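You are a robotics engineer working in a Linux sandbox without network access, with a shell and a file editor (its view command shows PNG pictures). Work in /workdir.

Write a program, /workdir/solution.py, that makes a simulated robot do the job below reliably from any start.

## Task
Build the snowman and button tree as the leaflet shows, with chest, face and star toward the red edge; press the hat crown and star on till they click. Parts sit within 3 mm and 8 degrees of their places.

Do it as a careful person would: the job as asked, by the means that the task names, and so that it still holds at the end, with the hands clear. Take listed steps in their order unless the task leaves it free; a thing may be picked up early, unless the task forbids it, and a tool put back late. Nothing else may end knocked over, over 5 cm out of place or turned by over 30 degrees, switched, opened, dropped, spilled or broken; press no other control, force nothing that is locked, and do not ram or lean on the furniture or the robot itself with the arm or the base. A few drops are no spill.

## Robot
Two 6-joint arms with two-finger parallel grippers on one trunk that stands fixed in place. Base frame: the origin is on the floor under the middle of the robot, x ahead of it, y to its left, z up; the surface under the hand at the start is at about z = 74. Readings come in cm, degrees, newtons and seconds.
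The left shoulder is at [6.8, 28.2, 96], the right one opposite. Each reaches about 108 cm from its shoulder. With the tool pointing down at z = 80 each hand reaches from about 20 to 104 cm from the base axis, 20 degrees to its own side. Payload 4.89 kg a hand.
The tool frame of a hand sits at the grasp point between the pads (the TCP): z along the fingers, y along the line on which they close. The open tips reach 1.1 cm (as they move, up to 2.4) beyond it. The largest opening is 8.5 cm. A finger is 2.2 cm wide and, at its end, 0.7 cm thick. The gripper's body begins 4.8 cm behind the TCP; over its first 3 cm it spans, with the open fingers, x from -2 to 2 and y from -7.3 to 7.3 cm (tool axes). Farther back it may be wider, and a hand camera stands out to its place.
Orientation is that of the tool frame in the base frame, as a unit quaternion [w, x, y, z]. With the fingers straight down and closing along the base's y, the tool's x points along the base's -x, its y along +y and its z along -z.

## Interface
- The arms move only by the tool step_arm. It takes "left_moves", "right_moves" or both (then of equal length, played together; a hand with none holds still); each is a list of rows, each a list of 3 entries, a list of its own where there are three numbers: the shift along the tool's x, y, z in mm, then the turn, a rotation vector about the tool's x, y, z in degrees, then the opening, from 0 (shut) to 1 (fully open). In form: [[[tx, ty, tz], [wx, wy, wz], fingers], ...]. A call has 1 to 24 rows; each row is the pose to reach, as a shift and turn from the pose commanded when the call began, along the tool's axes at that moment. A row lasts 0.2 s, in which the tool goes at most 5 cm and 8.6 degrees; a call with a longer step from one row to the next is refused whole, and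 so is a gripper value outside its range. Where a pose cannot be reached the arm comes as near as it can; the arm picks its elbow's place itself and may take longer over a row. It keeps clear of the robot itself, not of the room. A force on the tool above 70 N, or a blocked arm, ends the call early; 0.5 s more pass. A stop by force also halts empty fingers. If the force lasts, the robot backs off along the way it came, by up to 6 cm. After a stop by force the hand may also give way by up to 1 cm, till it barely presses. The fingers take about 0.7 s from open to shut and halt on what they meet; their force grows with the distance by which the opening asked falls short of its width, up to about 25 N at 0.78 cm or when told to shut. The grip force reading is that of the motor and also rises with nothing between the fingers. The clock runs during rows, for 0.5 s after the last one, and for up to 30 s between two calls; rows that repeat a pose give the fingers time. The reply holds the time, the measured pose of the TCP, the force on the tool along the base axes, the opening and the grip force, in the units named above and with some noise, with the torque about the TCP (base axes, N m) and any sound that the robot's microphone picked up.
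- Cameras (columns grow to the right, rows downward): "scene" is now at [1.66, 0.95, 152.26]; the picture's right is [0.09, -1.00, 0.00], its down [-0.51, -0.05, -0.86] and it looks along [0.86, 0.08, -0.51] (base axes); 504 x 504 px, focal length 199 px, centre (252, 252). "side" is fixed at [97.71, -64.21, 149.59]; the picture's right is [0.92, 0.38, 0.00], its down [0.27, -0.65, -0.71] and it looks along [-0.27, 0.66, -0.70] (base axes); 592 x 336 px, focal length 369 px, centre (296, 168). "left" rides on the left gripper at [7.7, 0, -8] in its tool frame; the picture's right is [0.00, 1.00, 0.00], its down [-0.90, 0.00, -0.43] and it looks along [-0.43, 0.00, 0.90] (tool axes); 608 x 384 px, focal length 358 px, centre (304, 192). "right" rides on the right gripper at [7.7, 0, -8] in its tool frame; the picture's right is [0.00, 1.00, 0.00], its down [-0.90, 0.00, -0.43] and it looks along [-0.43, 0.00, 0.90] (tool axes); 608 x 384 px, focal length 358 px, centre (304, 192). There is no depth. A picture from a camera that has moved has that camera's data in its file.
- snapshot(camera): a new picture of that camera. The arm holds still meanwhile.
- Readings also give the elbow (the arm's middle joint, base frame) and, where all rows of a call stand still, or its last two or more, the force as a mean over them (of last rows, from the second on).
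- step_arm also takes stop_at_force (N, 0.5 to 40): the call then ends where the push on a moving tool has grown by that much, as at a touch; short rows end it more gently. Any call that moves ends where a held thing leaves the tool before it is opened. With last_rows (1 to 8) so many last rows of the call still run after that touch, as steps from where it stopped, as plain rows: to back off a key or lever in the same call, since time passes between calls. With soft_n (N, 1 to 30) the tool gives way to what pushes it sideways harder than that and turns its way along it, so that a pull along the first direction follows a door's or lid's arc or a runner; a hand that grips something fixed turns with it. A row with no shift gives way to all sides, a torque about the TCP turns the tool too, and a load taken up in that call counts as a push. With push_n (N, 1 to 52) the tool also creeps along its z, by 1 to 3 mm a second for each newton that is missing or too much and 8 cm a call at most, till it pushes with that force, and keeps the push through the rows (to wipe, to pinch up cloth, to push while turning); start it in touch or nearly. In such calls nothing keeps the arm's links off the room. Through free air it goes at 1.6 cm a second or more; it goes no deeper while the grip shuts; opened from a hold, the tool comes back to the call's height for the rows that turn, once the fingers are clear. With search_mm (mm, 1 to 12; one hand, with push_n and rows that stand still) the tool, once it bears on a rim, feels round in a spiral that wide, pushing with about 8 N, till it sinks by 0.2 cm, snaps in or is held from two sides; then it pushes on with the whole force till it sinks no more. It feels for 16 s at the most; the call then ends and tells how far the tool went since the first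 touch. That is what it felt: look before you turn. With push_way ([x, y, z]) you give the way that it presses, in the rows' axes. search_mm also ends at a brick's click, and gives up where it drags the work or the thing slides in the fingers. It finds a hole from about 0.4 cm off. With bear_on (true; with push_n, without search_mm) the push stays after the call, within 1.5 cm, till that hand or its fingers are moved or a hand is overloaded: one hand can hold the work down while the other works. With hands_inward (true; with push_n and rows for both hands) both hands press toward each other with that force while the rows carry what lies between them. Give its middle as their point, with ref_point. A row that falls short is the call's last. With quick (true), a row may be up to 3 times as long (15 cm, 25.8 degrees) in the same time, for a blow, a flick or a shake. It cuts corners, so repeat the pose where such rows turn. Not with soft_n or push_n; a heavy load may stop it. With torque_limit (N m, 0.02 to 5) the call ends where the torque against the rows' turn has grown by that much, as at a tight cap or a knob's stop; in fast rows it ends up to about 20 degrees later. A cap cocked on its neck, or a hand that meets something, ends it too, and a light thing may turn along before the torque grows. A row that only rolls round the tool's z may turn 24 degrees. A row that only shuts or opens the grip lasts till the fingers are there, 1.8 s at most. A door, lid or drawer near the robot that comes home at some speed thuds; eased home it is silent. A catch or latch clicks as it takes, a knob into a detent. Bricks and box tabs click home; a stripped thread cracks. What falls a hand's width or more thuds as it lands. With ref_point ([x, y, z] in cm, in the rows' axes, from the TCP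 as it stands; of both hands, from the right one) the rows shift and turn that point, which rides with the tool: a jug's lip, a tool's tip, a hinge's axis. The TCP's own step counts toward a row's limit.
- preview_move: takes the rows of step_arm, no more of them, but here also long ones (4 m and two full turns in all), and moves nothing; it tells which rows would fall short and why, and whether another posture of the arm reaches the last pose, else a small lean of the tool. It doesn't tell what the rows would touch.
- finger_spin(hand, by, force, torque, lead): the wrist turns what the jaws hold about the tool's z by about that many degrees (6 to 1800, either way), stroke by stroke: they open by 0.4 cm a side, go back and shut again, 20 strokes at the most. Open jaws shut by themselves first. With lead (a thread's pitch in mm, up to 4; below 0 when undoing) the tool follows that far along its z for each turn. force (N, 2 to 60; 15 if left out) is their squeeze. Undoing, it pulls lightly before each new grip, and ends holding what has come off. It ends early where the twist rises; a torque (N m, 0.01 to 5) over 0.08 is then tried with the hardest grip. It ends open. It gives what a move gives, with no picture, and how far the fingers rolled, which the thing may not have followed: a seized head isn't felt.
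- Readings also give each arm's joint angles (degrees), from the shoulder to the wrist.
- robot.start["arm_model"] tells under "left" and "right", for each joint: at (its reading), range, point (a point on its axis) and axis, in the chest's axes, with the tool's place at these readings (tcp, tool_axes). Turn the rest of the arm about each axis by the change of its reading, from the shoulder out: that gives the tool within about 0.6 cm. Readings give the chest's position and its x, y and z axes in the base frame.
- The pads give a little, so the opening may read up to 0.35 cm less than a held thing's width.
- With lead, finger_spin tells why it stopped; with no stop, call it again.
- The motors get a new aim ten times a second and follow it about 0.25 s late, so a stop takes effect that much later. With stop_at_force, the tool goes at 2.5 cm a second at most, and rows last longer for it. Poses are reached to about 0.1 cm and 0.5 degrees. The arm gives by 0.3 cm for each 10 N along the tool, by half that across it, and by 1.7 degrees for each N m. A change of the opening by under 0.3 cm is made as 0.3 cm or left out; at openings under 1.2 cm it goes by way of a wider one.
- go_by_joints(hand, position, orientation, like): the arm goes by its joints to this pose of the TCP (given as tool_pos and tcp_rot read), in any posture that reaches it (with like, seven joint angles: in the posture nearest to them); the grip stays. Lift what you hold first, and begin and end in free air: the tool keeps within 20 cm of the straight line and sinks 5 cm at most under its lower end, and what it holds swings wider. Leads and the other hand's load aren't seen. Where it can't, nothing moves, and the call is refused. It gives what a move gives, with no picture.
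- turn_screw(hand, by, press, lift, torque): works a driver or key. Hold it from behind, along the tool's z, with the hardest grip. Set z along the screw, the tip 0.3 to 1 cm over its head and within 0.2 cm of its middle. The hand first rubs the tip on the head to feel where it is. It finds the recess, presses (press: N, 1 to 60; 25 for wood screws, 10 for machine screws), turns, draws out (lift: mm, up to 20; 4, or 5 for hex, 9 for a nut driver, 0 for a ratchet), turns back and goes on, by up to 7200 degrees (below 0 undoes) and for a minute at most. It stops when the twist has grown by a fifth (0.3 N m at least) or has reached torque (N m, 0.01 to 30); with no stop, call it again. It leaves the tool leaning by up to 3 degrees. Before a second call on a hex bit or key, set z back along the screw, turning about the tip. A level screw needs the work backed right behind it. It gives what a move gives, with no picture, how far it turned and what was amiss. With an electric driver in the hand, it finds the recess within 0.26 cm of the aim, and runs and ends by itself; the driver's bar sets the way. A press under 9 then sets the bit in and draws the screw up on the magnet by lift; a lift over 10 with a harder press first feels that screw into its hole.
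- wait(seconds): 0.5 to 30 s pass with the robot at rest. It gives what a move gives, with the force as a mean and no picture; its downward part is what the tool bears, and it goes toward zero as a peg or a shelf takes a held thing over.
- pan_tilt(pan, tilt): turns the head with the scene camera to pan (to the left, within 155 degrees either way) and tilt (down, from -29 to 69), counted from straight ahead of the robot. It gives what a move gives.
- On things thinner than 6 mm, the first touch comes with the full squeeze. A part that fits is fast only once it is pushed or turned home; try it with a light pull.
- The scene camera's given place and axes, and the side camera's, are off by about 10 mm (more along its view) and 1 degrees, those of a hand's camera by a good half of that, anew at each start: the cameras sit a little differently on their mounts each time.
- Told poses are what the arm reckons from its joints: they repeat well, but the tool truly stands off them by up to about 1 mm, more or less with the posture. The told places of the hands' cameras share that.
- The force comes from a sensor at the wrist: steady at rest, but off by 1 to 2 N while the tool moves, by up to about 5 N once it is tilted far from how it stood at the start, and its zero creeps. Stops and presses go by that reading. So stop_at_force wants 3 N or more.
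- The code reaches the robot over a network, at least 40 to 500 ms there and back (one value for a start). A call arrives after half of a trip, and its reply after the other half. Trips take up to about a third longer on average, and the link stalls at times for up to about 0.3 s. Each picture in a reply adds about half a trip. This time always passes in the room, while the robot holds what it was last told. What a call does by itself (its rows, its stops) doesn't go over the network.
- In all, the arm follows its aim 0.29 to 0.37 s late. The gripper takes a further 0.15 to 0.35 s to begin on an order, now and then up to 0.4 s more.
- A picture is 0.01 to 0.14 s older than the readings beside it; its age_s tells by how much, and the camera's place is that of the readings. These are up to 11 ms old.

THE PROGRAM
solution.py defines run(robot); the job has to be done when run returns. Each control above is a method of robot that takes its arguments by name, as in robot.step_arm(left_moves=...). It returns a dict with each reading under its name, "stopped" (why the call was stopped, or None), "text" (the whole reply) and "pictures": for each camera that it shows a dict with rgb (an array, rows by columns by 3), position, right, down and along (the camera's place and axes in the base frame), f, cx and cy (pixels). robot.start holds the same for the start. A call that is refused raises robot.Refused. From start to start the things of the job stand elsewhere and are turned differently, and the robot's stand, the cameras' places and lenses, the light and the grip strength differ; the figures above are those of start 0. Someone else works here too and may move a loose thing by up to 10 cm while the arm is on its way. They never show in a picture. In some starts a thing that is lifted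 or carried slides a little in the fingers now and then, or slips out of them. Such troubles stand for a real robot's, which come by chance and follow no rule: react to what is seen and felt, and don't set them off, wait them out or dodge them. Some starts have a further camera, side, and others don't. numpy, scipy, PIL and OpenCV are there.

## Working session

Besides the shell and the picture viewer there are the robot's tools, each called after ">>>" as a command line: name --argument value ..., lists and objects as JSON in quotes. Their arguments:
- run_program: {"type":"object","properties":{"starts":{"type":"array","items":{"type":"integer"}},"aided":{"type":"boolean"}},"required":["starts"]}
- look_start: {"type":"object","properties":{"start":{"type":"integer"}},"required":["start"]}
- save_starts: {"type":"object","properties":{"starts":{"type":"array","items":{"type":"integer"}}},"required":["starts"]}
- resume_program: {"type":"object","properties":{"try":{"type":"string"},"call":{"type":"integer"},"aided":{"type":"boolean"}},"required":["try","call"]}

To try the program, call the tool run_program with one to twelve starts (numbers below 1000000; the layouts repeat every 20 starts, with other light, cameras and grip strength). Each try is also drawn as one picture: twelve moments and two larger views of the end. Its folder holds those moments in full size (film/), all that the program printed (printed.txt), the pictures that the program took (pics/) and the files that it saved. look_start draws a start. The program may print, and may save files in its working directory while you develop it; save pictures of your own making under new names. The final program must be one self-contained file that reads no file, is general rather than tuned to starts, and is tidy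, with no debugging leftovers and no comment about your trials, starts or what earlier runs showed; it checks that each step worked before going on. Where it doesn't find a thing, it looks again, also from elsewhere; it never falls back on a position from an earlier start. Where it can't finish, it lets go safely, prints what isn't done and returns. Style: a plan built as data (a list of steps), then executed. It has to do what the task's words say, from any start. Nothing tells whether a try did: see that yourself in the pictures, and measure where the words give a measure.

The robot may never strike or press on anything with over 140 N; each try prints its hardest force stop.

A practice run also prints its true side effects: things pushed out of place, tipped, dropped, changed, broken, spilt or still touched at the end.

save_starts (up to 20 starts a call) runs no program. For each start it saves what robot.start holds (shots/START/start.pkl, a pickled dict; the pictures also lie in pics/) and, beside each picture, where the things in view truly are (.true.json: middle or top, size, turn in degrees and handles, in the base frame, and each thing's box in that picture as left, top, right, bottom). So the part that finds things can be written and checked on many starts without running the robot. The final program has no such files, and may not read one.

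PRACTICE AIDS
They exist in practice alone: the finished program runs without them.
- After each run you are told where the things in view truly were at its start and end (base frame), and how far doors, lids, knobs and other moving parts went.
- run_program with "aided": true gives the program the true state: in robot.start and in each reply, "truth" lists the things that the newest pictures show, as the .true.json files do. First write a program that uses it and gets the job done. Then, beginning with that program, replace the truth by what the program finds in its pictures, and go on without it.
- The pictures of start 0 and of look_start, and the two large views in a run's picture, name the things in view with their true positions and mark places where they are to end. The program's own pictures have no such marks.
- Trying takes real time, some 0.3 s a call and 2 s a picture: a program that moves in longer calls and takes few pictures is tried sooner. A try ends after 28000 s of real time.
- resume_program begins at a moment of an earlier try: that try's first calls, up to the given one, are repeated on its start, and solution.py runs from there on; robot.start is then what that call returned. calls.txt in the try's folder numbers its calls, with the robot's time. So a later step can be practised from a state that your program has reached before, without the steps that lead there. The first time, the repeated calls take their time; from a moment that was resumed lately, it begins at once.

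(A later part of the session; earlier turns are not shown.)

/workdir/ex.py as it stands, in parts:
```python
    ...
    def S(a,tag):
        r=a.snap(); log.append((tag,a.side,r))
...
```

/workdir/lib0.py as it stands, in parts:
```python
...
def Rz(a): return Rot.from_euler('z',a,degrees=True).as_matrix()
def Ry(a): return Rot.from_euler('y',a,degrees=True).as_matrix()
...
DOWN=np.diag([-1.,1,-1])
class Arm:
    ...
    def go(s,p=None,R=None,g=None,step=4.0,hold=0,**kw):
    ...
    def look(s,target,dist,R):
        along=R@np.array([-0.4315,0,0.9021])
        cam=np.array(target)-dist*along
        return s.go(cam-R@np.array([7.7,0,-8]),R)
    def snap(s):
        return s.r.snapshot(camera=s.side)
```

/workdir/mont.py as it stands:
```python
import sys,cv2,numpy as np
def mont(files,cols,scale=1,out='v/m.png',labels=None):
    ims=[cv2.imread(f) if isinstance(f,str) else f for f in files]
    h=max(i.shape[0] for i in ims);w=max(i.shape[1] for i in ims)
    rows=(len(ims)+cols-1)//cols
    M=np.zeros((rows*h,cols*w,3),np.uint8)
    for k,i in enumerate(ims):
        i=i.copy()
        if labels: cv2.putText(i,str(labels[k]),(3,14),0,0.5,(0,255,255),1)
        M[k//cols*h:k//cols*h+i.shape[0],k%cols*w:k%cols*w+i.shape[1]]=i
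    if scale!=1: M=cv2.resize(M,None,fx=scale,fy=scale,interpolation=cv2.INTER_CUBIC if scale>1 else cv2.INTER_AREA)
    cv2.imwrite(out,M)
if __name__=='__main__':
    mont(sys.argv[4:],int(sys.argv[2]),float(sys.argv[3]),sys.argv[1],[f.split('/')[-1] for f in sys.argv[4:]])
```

View /workdir/v/a.png

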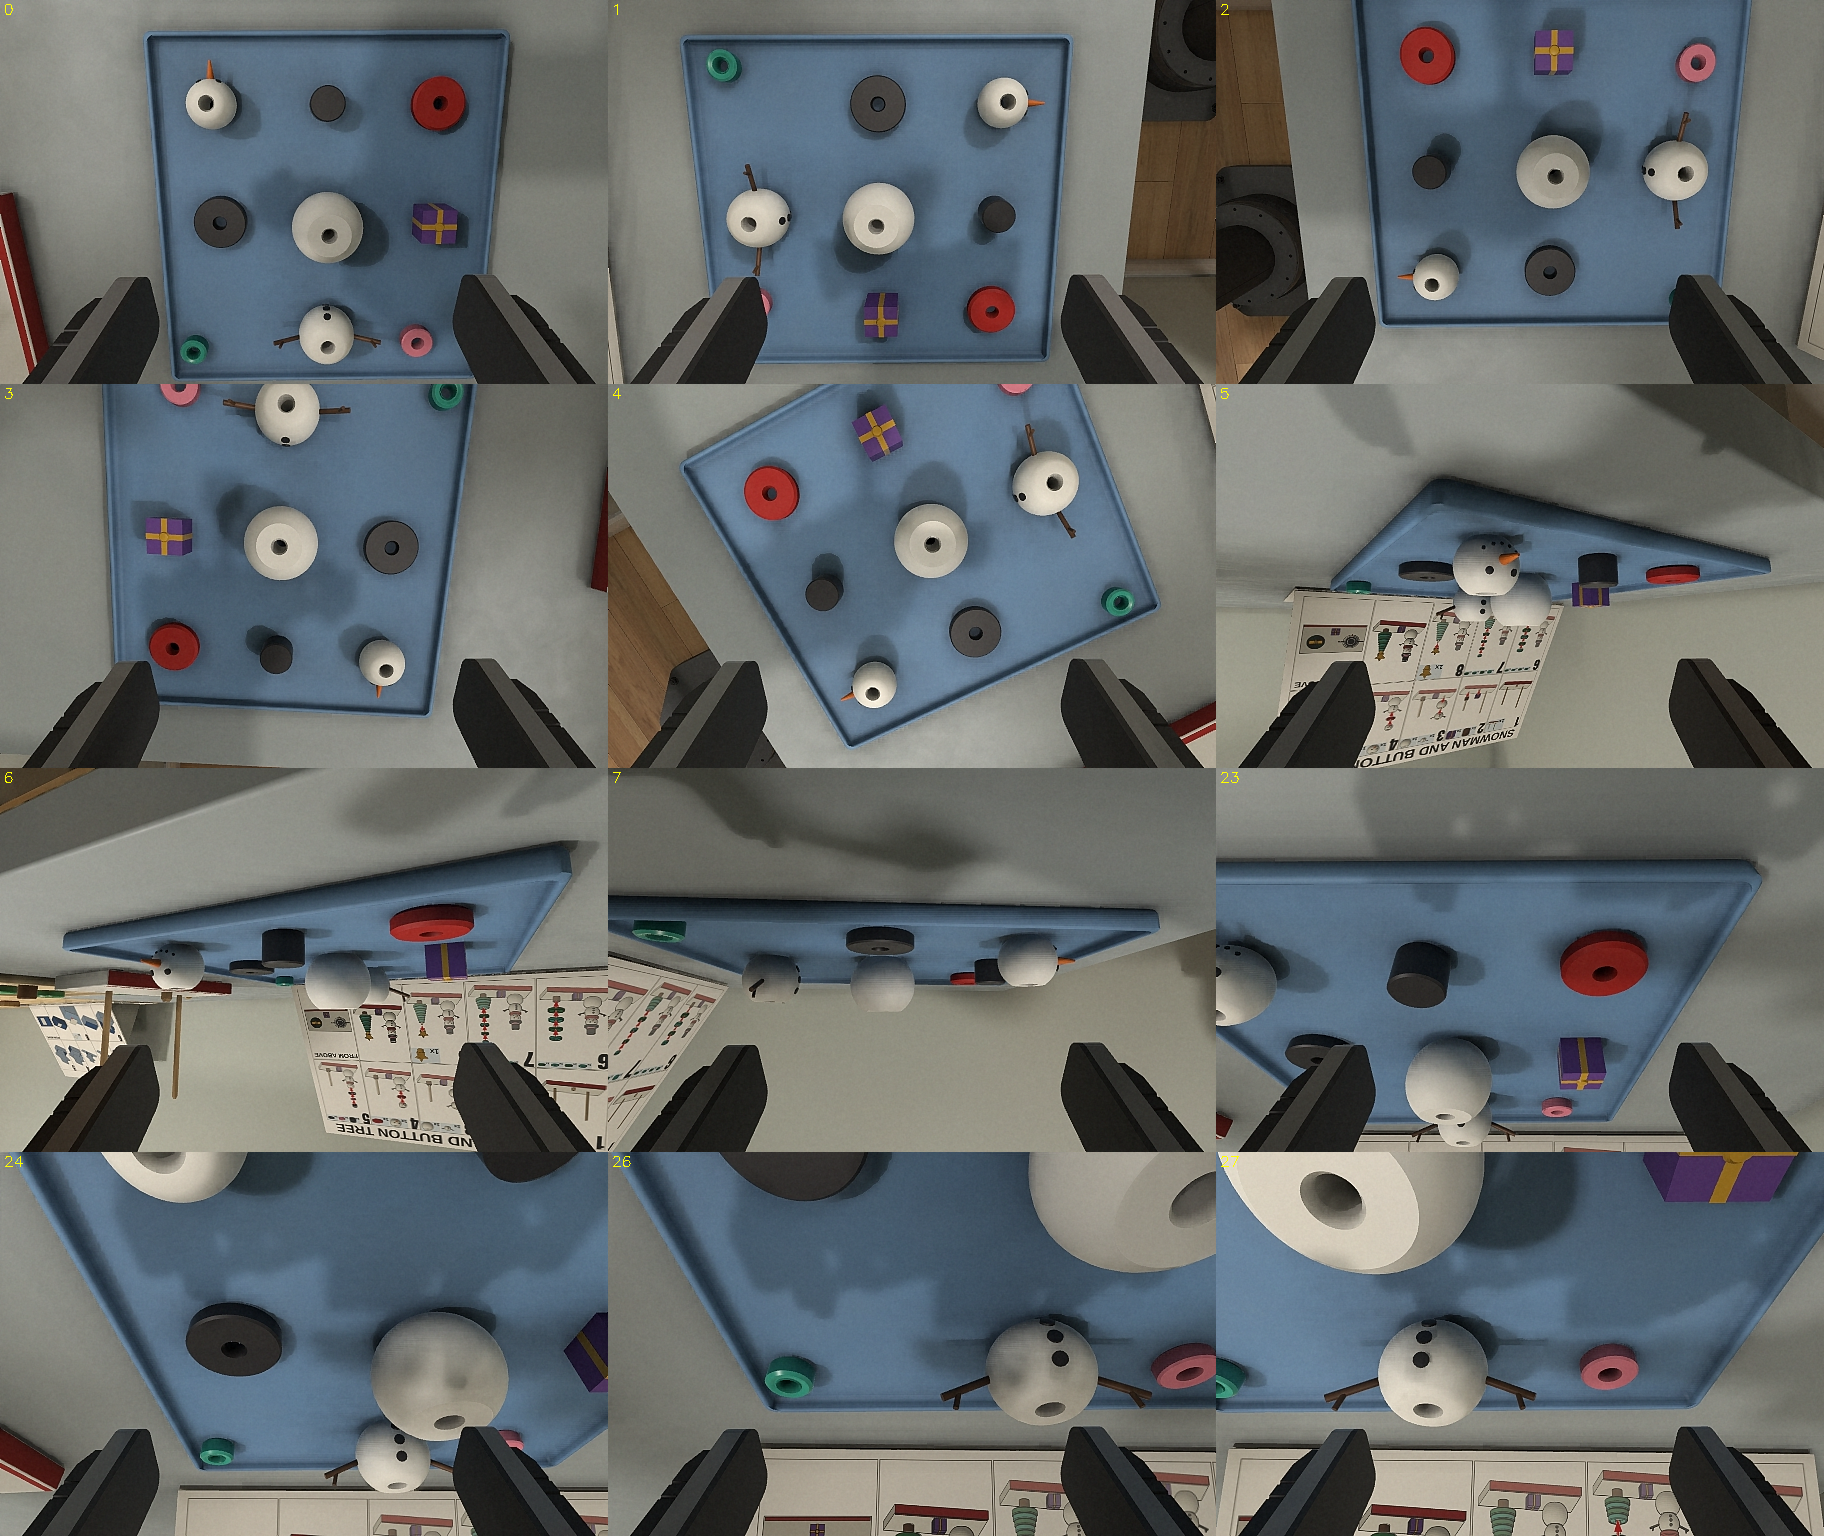

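```bash
cd /workdir; cat > off.py <<'E'
import numpy as np, cv2, pickle, json
from scipy.spatial.transform import Rotation as Rot
from scipy.optimize import least_squares
from scipy.ndimage import map_coordinates, gaussian_filter1d
from mont import mont
def cam(pic,c=np.zeros(8)):
    R=np.array([pic['right'],pic['down'],pic['along']],float).T
    R=Rot.from_matrix(R).as_matrix()
    return np.array(pic['position'])+R@c[:3], R@Rot.from_rotvec(np.radians(c[3:6])).as_matrix()
def proj(pic,c,P):
    p,R=cam(pic,c); q=(np.asarray(P,float)-p)@R; u=q[...,:2]/q[...,2:]
    if len(c)>6: u=u*(1+c[6]+c[7]*(u**2).sum(-1,keepdims=True))
    return u*pic['f']+[pic['cx']-.5,pic['cy']-.5]
def rays(pic,c,uv):
    p,R=cam(pic,c); u=(np.array(uv,float)-[pic['cx']-.5,pic['cy']-.5])/pic['f']
    d=np.concatenate([u,np.ones(u.shape[:-1]+(1,))],-1)@R.T
    return p,d
def onz(pic,c,uv,z):
    p,d=rays(pic,c,uv); return p+d*((z-p[2])/d[...,2:])
def tri(obs,c):
    A=np.zeros((3,3));b=np.zeros(3)
    for pic,uv in obs:
        p,d=rays(pic,c,uv);d/=np.linalg.norm(d);M=np.eye(3)-np.outer(d,d);A+=M;b+=M@p
    X=np.linalg.solve(A,b); return X,[np.round(proj(p,c,X)-uv,1) for p,uv in obs]
def lathe(prof,n=48):
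    a=np.arange(n)*2*np.pi/n
    return np.concatenate([np.c_[r*np.cos(a),r*np.sin(a),np.full(n,z)] for r,z in prof])
def ball(r,h): return lathe([(np.sqrt(r*r-z*z),z+h/2) for z in np.linspace(-h/2,h/2,13)])
def disc(r,h,c=.1): return lathe([(r-c,0),(r,c),(r,h-c),(r-c,h)])
def contour(pic,c,P,n=64):
    u=proj(pic,c,P); idx=cv2.convexHull(u.astype(np.float32),returnPoints=False)[:,0]; idx=np.r_[idx,idx[0]]
    d=np.diff(u[idx],axis=0); L=np.linalg.norm(d,axis=1); s=np.r_[0,np.cumsum(L)]
    t=(np.arange(n)+.5)/n*s[-1]; k=np.searchsorted(s,t)-1; w=((t-s[k])/L[k])[:,None]
    X=P[idx[k]]*(1-w)+P[idx[k+1]]*w; N=np.c_[d[k,1],-d[k,0]]/L[k,None]
    return X,N
def edges(pic,u,N,reach):
    t=np.arange(-reach-2,reach+2.01,.5); S=u[:,None]+N[:,None]*t[None,:,None]
    im=pic['rgb'].astype(np.float32)
    v=cv2.remap(im,S[...,0].astype(np.float32),S[...,1].astype(np.float32),cv2.INTER_LINEAR)
    g=np.linalg.norm(gaussian_filter1d(v,1.6,axis=1,order=1),axis=2)
    k=np.argmax((g*np.exp(-(t/reach)**2/2))[:,4:-4],1)+4; i=np.arange(len(u))
    a,b,cc=g[i,k-1],g[i,k],g[i,k+1]; off=np.clip((a-cc)/(2*(a-2*b+cc)-1e-6),-1,1)
    ok=(u[:,0]>6)&(u[:,0]<im.shape[1]-6)&(u[:,1]>6)&(u[:,1]<im.shape[0]-6)&(b>1.5)
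    return u+N*(t[k]+off*.5)[:,None],ok
def zoom(pic,x,y,w,h,s,pts=None):
    im=cv2.resize(pic['rgb'][y:y+h,x:x+w,::-1],None,fx=s,fy=s,interpolation=cv2.INTER_CUBIC)
    if pts is not None:
        for u in pts: cv2.circle(im,(int((u[0]-x+.5)*s),int((u[1]-y+.5)*s)),1,(0,255,255),-1)
    for gx in range(-(-x//20)*20,x+w,20): cv2.putText(im,str(gx),(int((gx-x+.5)*s),10),0,.35,(255,255,0),1); cv2.line(im,(int((gx-x+.5)*s),0),(int((gx-x+.5)*s),16),(255,255,0))
    for gy in range(-(-y//20)*20,y+h,20): cv2.putText(im,str(gy),(0,int((gy-y+.5)*s)),0,.35,(255,255,0),1); cv2.line(im,(0,int((gy-y+.5)*s)),(26,int((gy-y+.5)*s)),(255,255,0))
    return im
E
cat > cal0.py <<'E'
from off import *
log=pickle.load(open('runs/003_start0/log2.pkl','rb'))
pics=[log[i][2]['pictures']['left'] for i in range(5)]
parts=[(ball(2.7,4.4),[74.5,29.8,74.5]),(disc(2,1),[65.3,38.3,74.5]),(disc(2.1,.9),[74.5,21.3,74.5]),(disc(1.35,.9),[85.3,37.7,74.5]),(disc(1.1,1.1),[85.9,18.5,74.5]),(ball(1.8,3),[65.3,21.3,74.5]),(ball(2.2,3.7),[83.7,29.8,74.5])]
for free in (6,8):
  c=np.zeros(8); X=np.array([p[1] for p in parts]); sc=np.zeros(len(parts))
  for reach in (14,10,6,3,2,2):
    obs=[]
    for pic in pics:
        for j,(P,_) in enumerate(parts):
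            Q,N=contour(pic,c,P+X[j]); e,ok=edges(pic,proj(pic,c,Q),N,reach)
            if ok.mean()>.8: obs.append((pic,j,(Q-X[j])[ok],N[ok],e[ok]))
    def res(x):
        cc=np.r_[x[:free],np.zeros(8-free)];XX=x[free:].reshape(-1,4)
        return np.concatenate([((proj(p,cc,Q*(1+XX[j,3])+XX[j,:3])-e)*N).sum(1) for p,j,Q,N,e in obs]+[XX[:,3]*3])
    r=least_squares(res,np.r_[c[:free],np.c_[X,sc].ravel()],loss='cauchy',f_scale=reach/5)
    c=np.r_[r.x[:free],np.zeros(8-free)];X=r.x[free:].reshape(-1,4)[:,:3];sc=r.x[free:].reshape(-1,4)[:,3]
  print(np.round(c,3),np.median(np.abs(r.fun)),len(obs));print(np.round(np.c_[X,sc],3))
  if free==6: np.save('c0.npy',c)
E
python3 cal0.py
```

```text
[-0.075 -2.299 10.201 -0.136  0.12   0.738  0.     0.   ] 0.4516273262307823 27
[[7.4853e+01 3.0091e+01 6.0924e+01 3.6000e-02]
 [6.4511e+01 3.9687e+01 6.1956e+01 6.4000e-02]
 [7.4797e+01 2.0577e+01 6.2546e+01 4.0000e-02]
 [8.7241e+01 3.8988e+01 6.1994e+01 1.9000e-02]
 [8.7572e+01 1.7269e+01 6.1895e+01 8.5000e-02]
 [6.4530e+01 2.0685e+01 6.1697e+01 5.3000e-02]
 [8.5163e+01 3.0024e+01 6.1477e+01 4.3000e-02]]
[-0.294 -1.763  8.407 -0.207  0.55  -1.537 -0.016 -0.036] 0.31034615989137804 29
[[7.4712e+01 3.0168e+01 6.4972e+01 9.5000e-02]
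 [6.4198e+01 3.9172e+01 6.5079e+01 6.6000e-02]
 [7.5058e+01 2.0818e+01 6.5046e+01 1.0500e-01]
 [8.6576e+01 3.9439e+01 6.5198e+01 2.0000e-02]
 [8.7831e+01 1.8015e+01 6.4998e+01 8.6000e-02]
 [6.4949e+01 2.0506e+01 6.4984e+01 8.5000e-02]
 [8.4804e+01 3.0511e+01 6.4885e+01 7.6000e-02]]
```

```bash
cd /workdir; cat > cal0.py <<'E'
from off import *
log=pickle.load(open('runs/003_start0/log2.pkl','rb'))
pics=[log[i][2]['pictures']['left'] for i in range(8)]
parts=[(ball(2.7,4.4),[74.5,29.8,74.5]),(disc(2,1),[65.3,38.3,74.5]),(disc(2.1,.9),[74.5,21.3,74.5]),(disc(1.35,.9),[85.3,37.7,74.5]),(disc(1.1,1.1),[85.9,18.5,74.5]),(ball(1.8,3),[65.3,21.3,74.5]),(ball(2.2,3.7),[83.7,29.8,74.5])]
M=[(0,1,439,103),(0,2,220,222),(0,3,417,341),(0,4,194,350),(1,4,114,66),(1,2,270,103),(1,1,383,310),(2,1,210,56),(2,3,481,62),(2,2,334,271),(3,2,391,163),(3,1,174,263),(4,1,163,109),(4,2,367,248),(4,4,510,218),(6,1,432,155),(7,2,272,172),(7,4,51,163),(5,1,457,190)]
r=least_squares(lambda c:np.concatenate([proj(pics[i],c,np.array(parts[j][1])+[0,0,.5])-[u,v] for i,j,u,v in M]),np.zeros(6));print(r.x.round(2),r.fun.round(0))
c1=np.r_[r.x,0,0]
for free in (6,8):
  c=c1.copy(); X=np.array([p[1] for p in parts]); sc=np.zeros(len(parts))
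  for reach in (4,3,2,2):
    obs=[]
    for i,pic in enumerate(pics):
        for j,(P,_) in enumerate(parts):
            if i>4 and (i,j) not in [(6,1),(7,2),(7,4),(5,1),(5,5),(7,5)]: continue
            Q,N=contour(pic,c,P+X[j]); e,ok=edges(pic,proj(pic,c,Q),N,reach)
            if ok.mean()>.8: obs.append((pic,j,(Q-X[j])[ok],N[ok],e[ok]))
    def res(x):
        cc=np.r_[x[:free],np.zeros(8-free)];XX=x[free:].reshape(-1,4)
        return np.concatenate([((proj(p,cc,Q*(1+XX[j,3])+XX[j,:3])-e)*N).sum(1) for p,j,Q,N,e in obs]+[XX[:,3]*3])
    r=least_squares(res,np.r_[c[:free],np.c_[X,sc].ravel()],loss='cauchy',f_scale=reach/5)
    c=np.r_[r.x[:free],np.zeros(8-free)];X=r.x[free:].reshape(-1,4)[:,:3];sc=r.x[free:].reshape(-1,4)[:,3]
  np.set_printoptions(suppress=True)
  print(np.round(c,3),np.median(np.abs(r.fun)),len(obs));print(np.round(np.c_[X,sc],3))
  for p,j,Q,N,e in obs:
    d=((proj(p,c,Q*(1+sc[j])+X[j])-e)*N).sum(1); s=np.linalg.lstsq(np.c_[N,np.ones(len(N))],d,rcond=None)[0]
    if free==6: print([k for k in range(8) if pics[k] is p],j,s.round(2),end=' | ')
  if free==6: np.save('c0.npy',c)
E
python3 cal0.py
```

```text
[-0.2  -0.21  1.66 -0.49  0.3   0.65] [-1. -1. -0.  0. -0. -1.  1. -0.  1. -1.  0. -1.  1. -2.  0.  1. -1.  1.
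 -0.  1.  1.  1.  1.  1. -0.  2.  1.  1.  1. -1. -1.  1.  1.  3. -2. -3.
 -0. -1.]
[-0.11  -0.052  0.31  -0.248  0.223  0.447  0.     0.   ] 0.22965666801803944 35
[[74.632 29.948 74.565  0.038]
 [65.094 38.767 74.535  0.022]
 [74.628 21.105 74.506  0.04 ]
 [85.89  38.151 74.812 -0.066]
 [86.268 18.266 74.821 -0.   ]
 [65.073 21.134 74.514  0.039]
 [84.143 29.938 74.573  0.055]]
[0] 0 [ 0.24 -0.02 -0.01] | [0] 1 [0.41 0.19 0.19] | [0] 2 [ 0.14 -0.17 -0.02] | [0] 3 [-0.04 -0.56  0.17] | [0] 4 [0.09 0.24 0.06] | [0] 5 [ 0.25 -0.18  0.08] | [0] 6 [ 0.2  -0.02  0.1 ] | [1] 0 [-0.04 -0.31  0.03] | [1] 1 [-0.48 -0.13  0.38] | [1] 2 [0.04 0.14 0.25] | [1] 4 [0.03 0.21 0.16] | [1] 5 [-0.05 -0.37  0.08] | [1] 6 [0.02 0.04 0.45] | [2] 0 [ 0.09  0.1  -0.03] | [2] 1 [ 0.    0.   -0.12] | [2] 2 [ 0.04  0.02 -0.04] | [2] 3 [-0.02 -0.29 -0.36] | [2] 5 [0.02 0.02 0.02] | [2] 6 [ 0.51 -0.06  0.51] | [3] 0 [-0.25  0.19  0.04] | [3] 1 [-0.32  0.16  0.23] | [3] 2 [-0.54 -0.32  0.33] | [3] 5 [-0.11  0.13  0.03] | [4] 0 [ 0.07  0.02 -0.05] | [4] 1 [-0.1  -0.04  0.03] | [4] 2 [ 0.07  0.04 -0.04] | [4] 4 [0.19 0.34 0.21] | [4] 5 [-0.06  0.07  0.05] | [4] 6 [ 0.5  -0.37  0.53] | [5] 1 [-0.94 -0.54  0.04] | [5] 5 [0.19 0.39 0.5 ] | [6] 1 [-0.27  0.32  0.1 ] | [7] 2 [-0.31  0.13  0.24] | [7] 4 [ 1.05 -0.51  0.33] | [7] 5 [-0.11  0.66 -0.  ] | [-0.067  0.052  0.567 -0.056  0.141  0.559 -0.018  0.006] 0.24102031375442798 35
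[[74.651 29.95  74.597  0.044]
 [65.053 38.822 74.599  0.017]
 [74.63  21.052 74.537  0.046]
 [85.976 38.174 74.854 -0.068]
 [86.357 18.165 74.797  0.002]
 [65.02  21.109 74.55   0.042]
 [84.174 29.918 74.572  0.04 ]]
```

```bash
cd /workdir; cat >> cal0.py <<'E'
print()
X0=np.array([p[1] for p in parts])
for mask in ([0,1,2,3,4,5],[0,1,2,3,4,5,6],[0,1,2,3,4,5,7],[0,1,2,3,4,5,6,7]):
    def res(x):
        cc=np.zeros(8);cc[mask]=x[:len(mask)];XX=x[len(mask):].reshape(-1,4)
        return np.concatenate([((proj(p,cc,Q*(1+XX[j,3])+X0[j]+XX[j,:3])-e)*N).sum(1) for p,j,Q,N,e in obs]+[XX[:,3]*3]+[XX[:,:3].ravel()*5]*300)
    r=least_squares(res,np.zeros(len(mask)+28),loss='cauchy',f_scale=.5)
    n=sum(len(o[2]) for o in obs)
    print(mask,r.x[:len(mask)].round(3),np.median(np.abs(r.fun[:n])));print(r.x[len(mask):].reshape(-1,4).round(2).T)
E
python3 cal0.py | tail -20; for i in 0 1 2 3 4 5; do cat shots/$i/pics/000_left.json | cut -c140-; echo;  cat shots/$i/pics/000_right.json | cut -c140-; echo; done
```

```text
[0, 1, 2, 3, 4, 5] [-0.079 -0.104  1.398 -0.334  0.16   0.463] 0.34844325672361853
[[ 0.03  0.01  0.02  0.01 -0.01  0.01 -0.  ]
 [ 0.06  0.04  0.03  0.01  0.01  0.06  0.03]
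 [ 0.    0.03 -0.    0.01  0.01 -0.01 -0.  ]
 [ 0.   -0.03 -0.   -0.   -0.03 -0.   -0.  ]]
[0, 1, 2, 3, 4, 5, 6] [-0.08  -0.111  1.2   -0.351  0.161  0.463  0.007] 0.35206564966412723
[[ 0.03  0.01  0.02  0.01 -0.    0.01 -0.  ]
 [ 0.06  0.04  0.03  0.01  0.01  0.06  0.03]
 [ 0.    0.02 -0.01  0.01  0.   -0.01 -0.  ]
 [ 0.   -0.03 -0.   -0.   -0.03 -0.   -0.  ]]
[0, 1, 2, 3, 4, 5, 7] [-0.075 -0.09   1.333 -0.305  0.15   0.454  0.011] 0.3444440301172048
[[ 0.03  0.01  0.02  0.01 -0.01  0.01 -0.  ]
 [ 0.06  0.04  0.02  0.01  0.01  0.06  0.03]
 [ 0.    0.03 -0.    0.01  0.   -0.01 -0.  ]
 [ 0.   -0.03 -0.   -0.01 -0.04 -0.   -0.  ]]
[0, 1, 2, 3, 4, 5, 6, 7] [-0.073 -0.099  1.104 -0.325  0.147  0.455  0.009  0.01 ] 0.3518998732594386
[[ 0.03  0.01  0.02  0.01 -0.01  0.01 -0.  ]
 [ 0.06  0.04  0.03  0.01  0.01  0.05  0.03]
 [ 0.    0.02 -0.01  0.01  0.   -0.01 -0.  ]
 [ 0.   -0.03 -0.   -0.01 -0.03  0.   -0.  ]]
 "f": 358.4, "cx": 304.0, "cy": 192.0, "age_s": 0.035}

, "f": 358.4, "cx": 304.0, "cy": 192.0, "age_s": 0.04}

": 358.4, "cx": 304.0, "cy": 192.0, "age_s": 0.023}

"f": 358.4, "cx": 304.0, "cy": 192.0, "age_s": 0.044}

": 358.4, "cx": 304.0, "cy": 192.0, "age_s": 0.021}

2], "f": 358.4, "cx": 304.0, "cy": 192.0, "age_s": 0.044}

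"f": 358.4, "cx": 304.0, "cy": 192.0, "age_s": 0.023}

f": 358.4, "cx": 304.0, "cy": 192.0, "age_s": 0.032}

": 358.4, "cx": 304.0, "cy": 192.0, "age_s": 0.075}

8], "f": 358.4, "cx": 304.0, "cy": 192.0, "age_s": 0.081}

, "f": 358.4, "cx": 304.0, "cy": 192.0, "age_s": 0.019}

 "f": 358.4, "cx": 304.0, "cy": 192.0, "age_s": 0.038}
```

```bash
cd /workdir; cat > cal1.py <<'E'
from off import *
np.set_printoptions(suppress=True,linewidth=150)
def load(f):
    p=json.load(open(f+'.json'));p['rgb']=cv2.imread(f+'.png')[...,::-1].copy();return p
log=pickle.load(open('runs/003_start0/log2.pkl','rb'))
pics=[load(f'runs/002_start0/pics/{n:03d}_left') for n in (0,3,6,8,10,12,15,17)]+[log[i][2]['pictures']['left'] for i in (5,6,7,20,21,23,24,26,27)]
sift=cv2.SIFT_create(); F=[]
for p in pics:
    g=cv2.cvtColor(p['rgb'],cv2.COLOR_RGB2GRAY); m=np.full(g.shape,255,np.uint8); m[270:,:165]=0;m[270:,445:]=0
    k,d=sift.detectAndCompute(g,m);F.append((np.array([a.pt for a in k])-.25,d))
c0=np.array([-.08,-.1,1.3,-.3,.15,.45,0,0]);pairs=[]
for i in range(len(pics)):
  for j in range(i):
    ms=[a for a,b in cv2.BFMatcher().knnMatch(F[i][1],F[j][1],k=2) if a.distance<.7*b.distance]
    keep=[]
    for m in ms:
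        u,v=F[i][0][m.queryIdx],F[j][0][m.trainIdx]
        X,e=tri([(pics[i],u),(pics[j],v)],c0)
        if np.abs(e).max()<3 and 90<X[0]<115 and 5<X[1]<55: keep.append((u,v))
    if len(keep)>10: pairs.append((i,j,np.array(keep)))
print(len(pairs),sum(len(p[2]) for p in pairs))
def nrm(pic,c,uv):
    u=(uv-[pic['cx']-.5+c[8],pic['cy']-.5+c[9]])/pic['f'];w=u.copy()
    for _ in range(5): w=u/(1+c[6]+c[7]*(w**2).sum(1,keepdims=True))
    p,R=cam(pic,c);return p,np.c_[w,np.ones(len(w))]@R.T
def res(x,mask):
    c=np.zeros(10);c[mask]=x[3:]; n=np.array([1,x[0],x[1]]);o=np.array([100+x[2],30,85]);out=[]
    for i,j,K in pairs:
        p,d=nrm(pics[i],c,K[:,0]);X=p+d*(((o-p)@n)/(d@n))[:,None]
        out.append((proj(pics[j],c,X)+c[8:10]-K[:,1]).ravel())
    return np.concatenate(out)
for mask in ([0,1,2,3,4,5],[0,1,2,3,4,5,6],[0,1,2,3,4,5,6,7],[0,1,2,3,4,5,6,7,8,9]):
    r=least_squares(res,np.r_[0,-.5,3,np.r_[c0,0,0][mask]],args=(mask,),loss='cauchy',f_scale=.5)
    print(r.x.round(3),np.median(np.abs(r.fun)).round(3),r.cost)
E
python3 cal1.py
```

```text
48 2007
[-0.043 -0.579  3.283 -0.202  0.004  1.382 -0.201  0.171  0.421] 0.323 334.6815745865033
[-0.043 -0.578  3.297 -0.17   0.019  1.447 -0.176  0.163  0.422 -0.002] 0.316 331.0604572696857
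[-0.043 -0.578  3.291 -0.164  0.026  1.449 -0.179  0.163  0.421 -0.002 -0.001] 0.314 329.5788288425608
[-0.044 -0.579  3.303 -0.232 -0.008  1.452 -0.11   0.097  0.425 -0.002 -0.002 -0.459 -0.459] 0.312 326.8032152328799
```

```bash
cd /workdir; cat > ex.py <<'E'
def run(robot):
    L=Arm(robot,'left');Rr=Arm(robot,'right')
    log=[]
    def S(a,tag):
        r=a.snap(); log.append((tag,r['pictures'][a.side],L.rep if hasattr(L,'rep') else None,getattr(Rr,'rep',None)))
    Rr.go([65,-10,115],DOWN)
    L.go([65,25,125])
    L.look([63,-10,123],30,Rz(-90)@Ry(-64.5)@DOWN); S(L,'grip')
    Rr.go(R=Rz(-90)@DOWN);S(L,'grip')
    Rr.go(g=0.5,hold=5); S(L,'grip')
    Rr.go(g=0,hold=5); S(L,'grip')
    Rr.go([60,-40,110],DOWN,g=1)
    L.go([72,15,110],DOWN)
    for yaw in (0,-90,90):
        L.look([82,0,80],30,Rz(yaw)@DOWN); S(L,'board')
    L.go([72,10,110],DOWN)
    L.look([82,0,87],18,Rz(-90)@Ry(-45)@DOWN); S(L,'rods')
    L.go([72,10,110],DOWN)
    L.go([90,-10,105],DOWN)
    for yaw in (0,-90,-150,):
        L.go([94,-15,100],Rz(yaw)@DOWN)
        L.go([96,-14,81]);S(L,'star')
        L.go([94,-15,100])
    L.go([72,10,110],DOWN)
    L.go([70,30,105],DOWN)
    # right camera as observer, looking up a little
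    for name,xy,z in (('gift',[74.5,38.3],77.2),('crown',[65.3,29.8],77.2)):
        L.go(xy+[85],DOWN,g=.55);S(L,name)
        L.go(xy+[z]);L.go(g=0,hold=6);print(name,L.rep['left_finger_gap'],L.rep['left_gripper_force']);S(L,name)
        L.go(xy+[100]);L.go([62,8,112],Rz(-90)@Ry(-70)@DOWN)
        Rr.look([62,6,112],16,Rz(90)@Ry(-64.5)@DOWN);S(Rr,name)
        Rr.go([60,-35,112])
        L.go(xy+[100],DOWN);L.go(xy+[z+.1]);L.go(g=.55,hold=4);L.go(xy+[90])
    pickle.dump(log,open('log2.pkl','wb'))
E
cat lib0.py ex.py > solution.py
```

```text
(no output)
```

>>> run_program --starts '[0]'

```text
start 0: the program ran to its end; ended at 122 s after 65 calls; force stops 0; side effects: none; picture: runs/004_start0/film.png
truly, at the start (base frame, cm): snow board middle [82.3, -0.4, 82.6], turned -176.0 degrees; large snowball middle [74.5, 29.8, 76.7], turned -90.0 degrees; snowman chest middle [83.7, 29.8, 76.3], turned -90.0 degrees; scarf ring middle [65.3, 38.3, 75.0], turned -90.0 degrees; snowman head middle [64.6, 21.3, 76.0], turned -90.0 degrees; hat brim middle [74.5, 21.3, 74.9], turned -90.0 degrees; hat band middle [85.3, 37.7, 74.9], turned -47.0 degrees; tree trunk middle [74.5, -15.7, 75.6], turned -90.0 degrees; widest green tree button middle [74.5, -24.2, 75.0], turned -90.0 degrees; widest teal tree button middle [65.3, -15.7, 75.0], turned -90.0 degrees; large green tree button middle [84.2, -28.1, 75.0], turned -119.0 degrees; large teal tree button middle [65.3, -32.7, 75.0], turned -90.0 degrees; medium green tree button middle [90.9, -18.1, 74.5], turned -116.0 degrees; medium teal tree button middle [74.5, -32.7, 75.0], turned -90.0 degrees; small green tree button middle [65.3, -24.2, 75.0], turned -90.0 degrees; small teal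 tree button middle [85.9, 18.5, 75.0], turned 20.0 degrees
truly, at the end (base frame, cm): snow board middle [82.3, -0.4, 82.6], turned -176.0 degrees; large snowball middle [74.5, 29.8, 76.7], turned -90.0 degrees; snowman chest middle [83.7, 29.8, 76.3], turned -90.0 degrees; scarf ring middle [65.3, 38.3, 75.0], turned -90.0 degrees; snowman head middle [64.6, 21.3, 76.0], turned -90.0 degrees; hat brim middle [74.5, 21.3, 74.9], turned -90.0 degrees; hat band middle [85.3, 37.7, 74.9], turned -47.0 degrees; tree trunk middle [74.5, -15.7, 75.6], turned -90.0 degrees; widest green tree button middle [74.5, -24.2, 75.0], turned -90.0 degrees; widest teal tree button middle [65.3, -15.7, 75.0], turned -90.0 degrees; large green tree button middle [84.2, -28.1, 75.0], turned -119.0 degrees; large teal tree button middle [65.3, -32.7, 75.0], turned -90.0 degrees; medium green tree button middle [90.9, -18.1, 74.5], turned -116.0 degrees; medium teal tree button middle [74.5, -32.7, 75.0], turned -90.0 degrees; small green tree button middle [65.3, -24.2, 75.0], turned -90.0 degrees; small teal tree button middle [85.9, 18.5, 75.0], turned 20.0 degrees
STOP stopped in row 6 (left hand): the arm was blocked (forearm on something outside); the commanded pose is now the measured one
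gift 2.6 24.3
crown 2.6 25.0
```

```bash
cd /workdir; python3 -c "
from mont import *
import pickle,glob
log=pickle.load(open(sorted(glob.glob('runs/*/log2.pkl'))[-1],'rb'))
I=[0,1,2,3,4,5,7,8,9,10,12,13,15,16,6]
mont([log[i][1]['rgb'][...,::-1] for i in I],3,1,'v/a.png',I)
"
```

```text
(no output)
```

View /workdir/v/a.png

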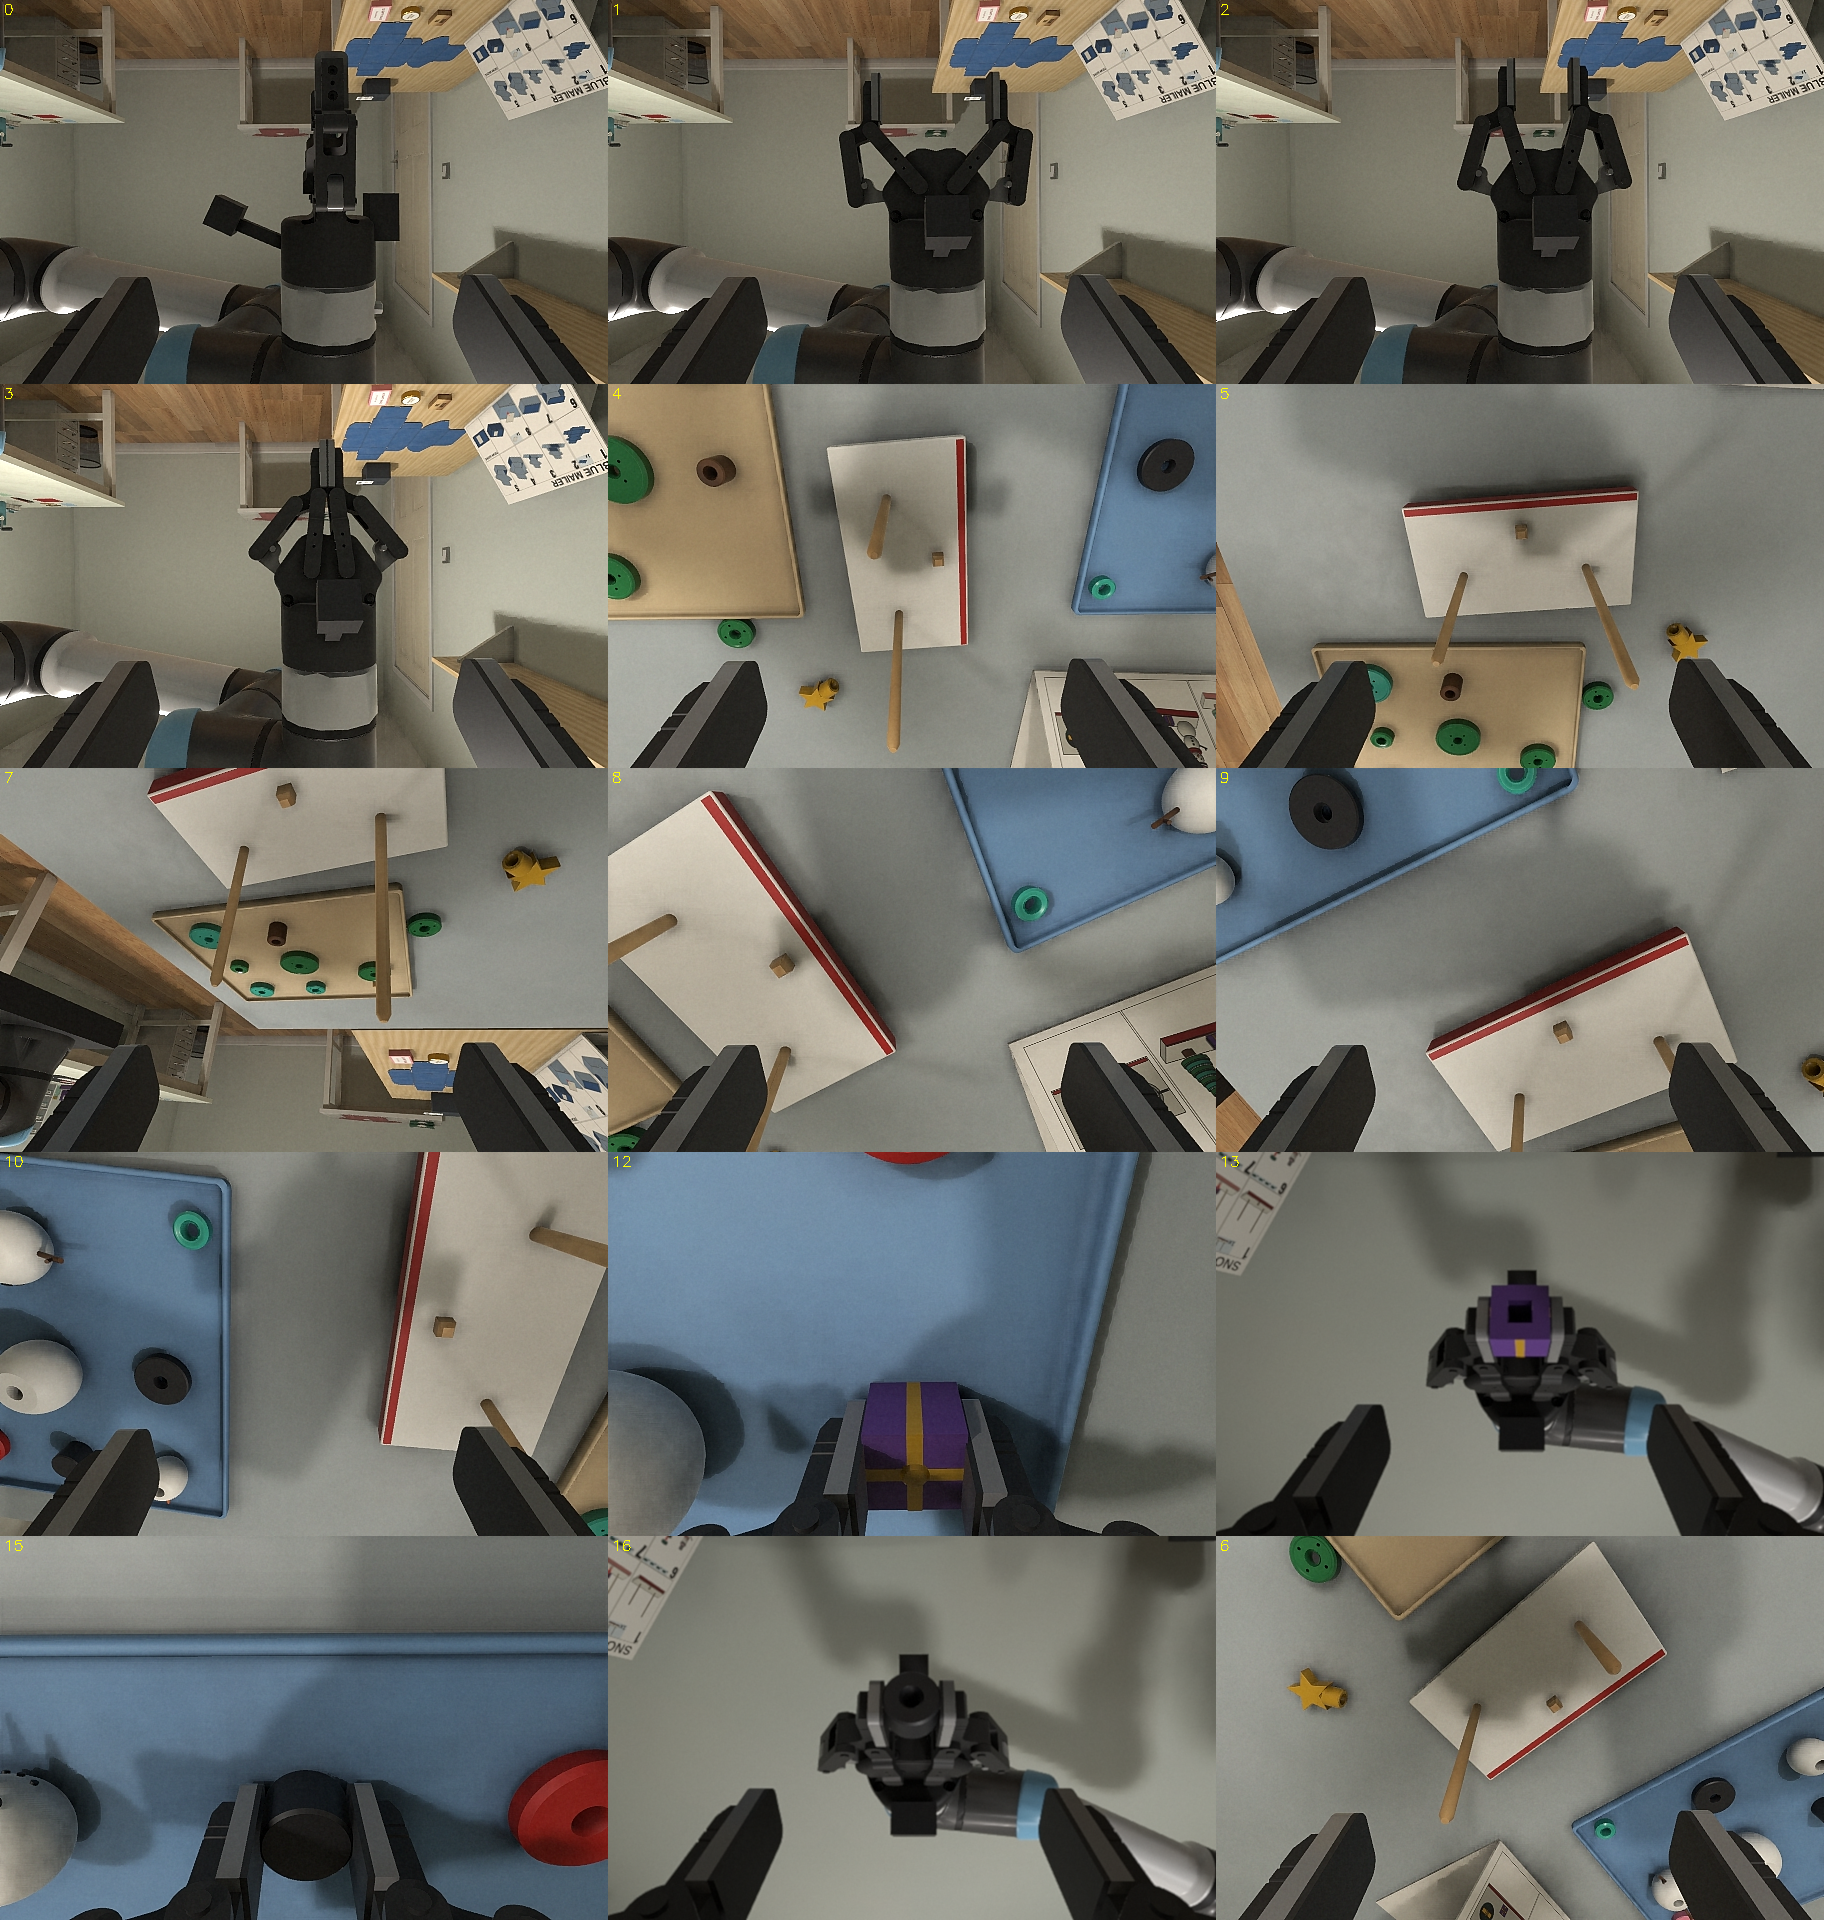

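```bash
cd /workdir; cat runs/004_start0/calls.txt | sed -n 1,40p | tr '\n' ';'; cat > m1.py <<'E'
from off import *
np.set_printoptions(suppress=True,linewidth=150,precision=2)
log=pickle.load(open('runs/004_start0/log2.pkl','rb'))
for i in range(4,11): r=log[i][2];print(i,r['t'],r['left_tool_pos'],r['left_tcp_rot'],r['left_joint angles'],r['left_elbow'],r['text'][:150].split('t: ')[0])
P=[l[1] for l in log]
c=np.array([-.12,-.05,1.4,-.25,.16,.44])
# gripper side outline in the plane y=-10
p,d=rays(P[0],c,[(332,53),(332,112),(316,112),(354,112),(311,150),(357,150),(282,218),(376,218),(363,193),(399,193),(399,240),(203,222),(220,195),(248,209),(233,237),(281,240),(282,290),(376,290)])
X=p+d*((-10-p[1])/d[:,1:2]);print(np.c_[65-X[:,0],115-X[:,2]].round(1).tolist())
mont([zoom(P[4],200,40,200,340,3),zoom(P[5],170,90,280,230,3),zoom(P[6],170,0,300,300,3)],3,1,'v/a.png')
E
python3 m1.py
```

```text
1 1.8 s step_arm;2 3.8 s step_arm;3 7.3 s step_arm;4 7.4 s snapshot;5 10.8 s step_arm;6 10.9 s snapshot;7 13.5 s step_arm;8 13.6 s snapshot;9 16.0 s step_arm;10 16.1 s snapshot;11 19.3 s step_arm;12 22.9 s step_arm;13 24.6 s step_arm;14 24.7 s snapshot;15 27.9 s step_arm;16 28.0 s snapshot;17 32.6 s step_arm;18 32.7 s snapshot;19 35.9 s step_arm;20 38.9 s step_arm;21 39.0 s snapshot;22 42.4 s step_arm;23 43.5 s step_arm;24 44.7 s step_arm;25 46.5 s step_arm;26 46.6 s snapshot;27 48.6 s step_arm;28 51.7 s step_arm;29 53.7 s step_arm;30 53.7 s snapshot;31 55.6 s step_arm;32 57.9 s step_arm;33 59.7 s step_arm;34 59.8 s snapshot;35 61.8 s step_arm;36 66.4 s step_arm;37 68.2 s step_arm;38 71.0 s step_arm;39 71.0 s snapshot;40 72.3 s step_arm;4 24.6 [76.79, -0.01, 99.04] [0.0, 0.001, 1.0, 0.003] [21.4, 49.0, 0.0, 41.8, 90.7, 90.2, 21.3] [35.6, 29.59, 123.89] 
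5 27.9 [82.02, 5.22, 99.02] [0.0, 0.706, 0.708, -0.001] [16.7, 53.7, 0.0, 33.3, 87.0, 89.9, -73.1] [38.61, 31.5, 121.2] 
6 32.6 [81.83, -3.12, 98.98] [0.002, -0.46, 0.888, -0.003] [22.0, 69.3, 0.0, 2.7, 72.4, 90.0, 76.8] [42.6, 26.4, 111.0] 
7 38.9 [86.96, 7.86, 96.18] [0.152, 0.753, 0.576, -0.28] [4.8, 72.7, 0.0, 3.6, 62.2, 55.2, -104.8] [46.41, 37.87, 108.6] 
8 46.5 [82.9, 9.72, 90.78] [-0.014, 0.209, 0.977, 0.047] [15.1, 54.6, 0.0, 43.4, 96.1, 95.2, -9.0] [39.3, 32.31, 120.59] 
9 53.7 [82.87, 9.69, 90.7] [-0.042, 0.838, 0.543, 0.023] [15.1, 54.4, 0.0, 43.8, 96.5, 95.2, -99.0] [39.22, 32.3, 120.69] 
10 59.7 [82.84, 9.71, 90.73] [-0.05, 0.997, 0.052, -0.001] [15.1, 54.5, 0.0, 43.7, 96.3, 95.4, -158.9] [39.19, 32.31, 120.71] 
[[-0.5, 2.9], [-0.4, -1.8], [0.8, -1.8], [-2.2, -1.8], [1.3, -4.8], [-2.4, -4.8], [3.7, -10.2], [-3.9, -10.3], [-2.8, -8.3], [-5.7, -8.3], [-5.7, -12.1], [10.0, -10.4], [8.6, -8.3], [6.4, -9.4], [7.6, -11.7], [3.8, -12.0], [3.7, -16.0], [-3.8, -16.1]]
```

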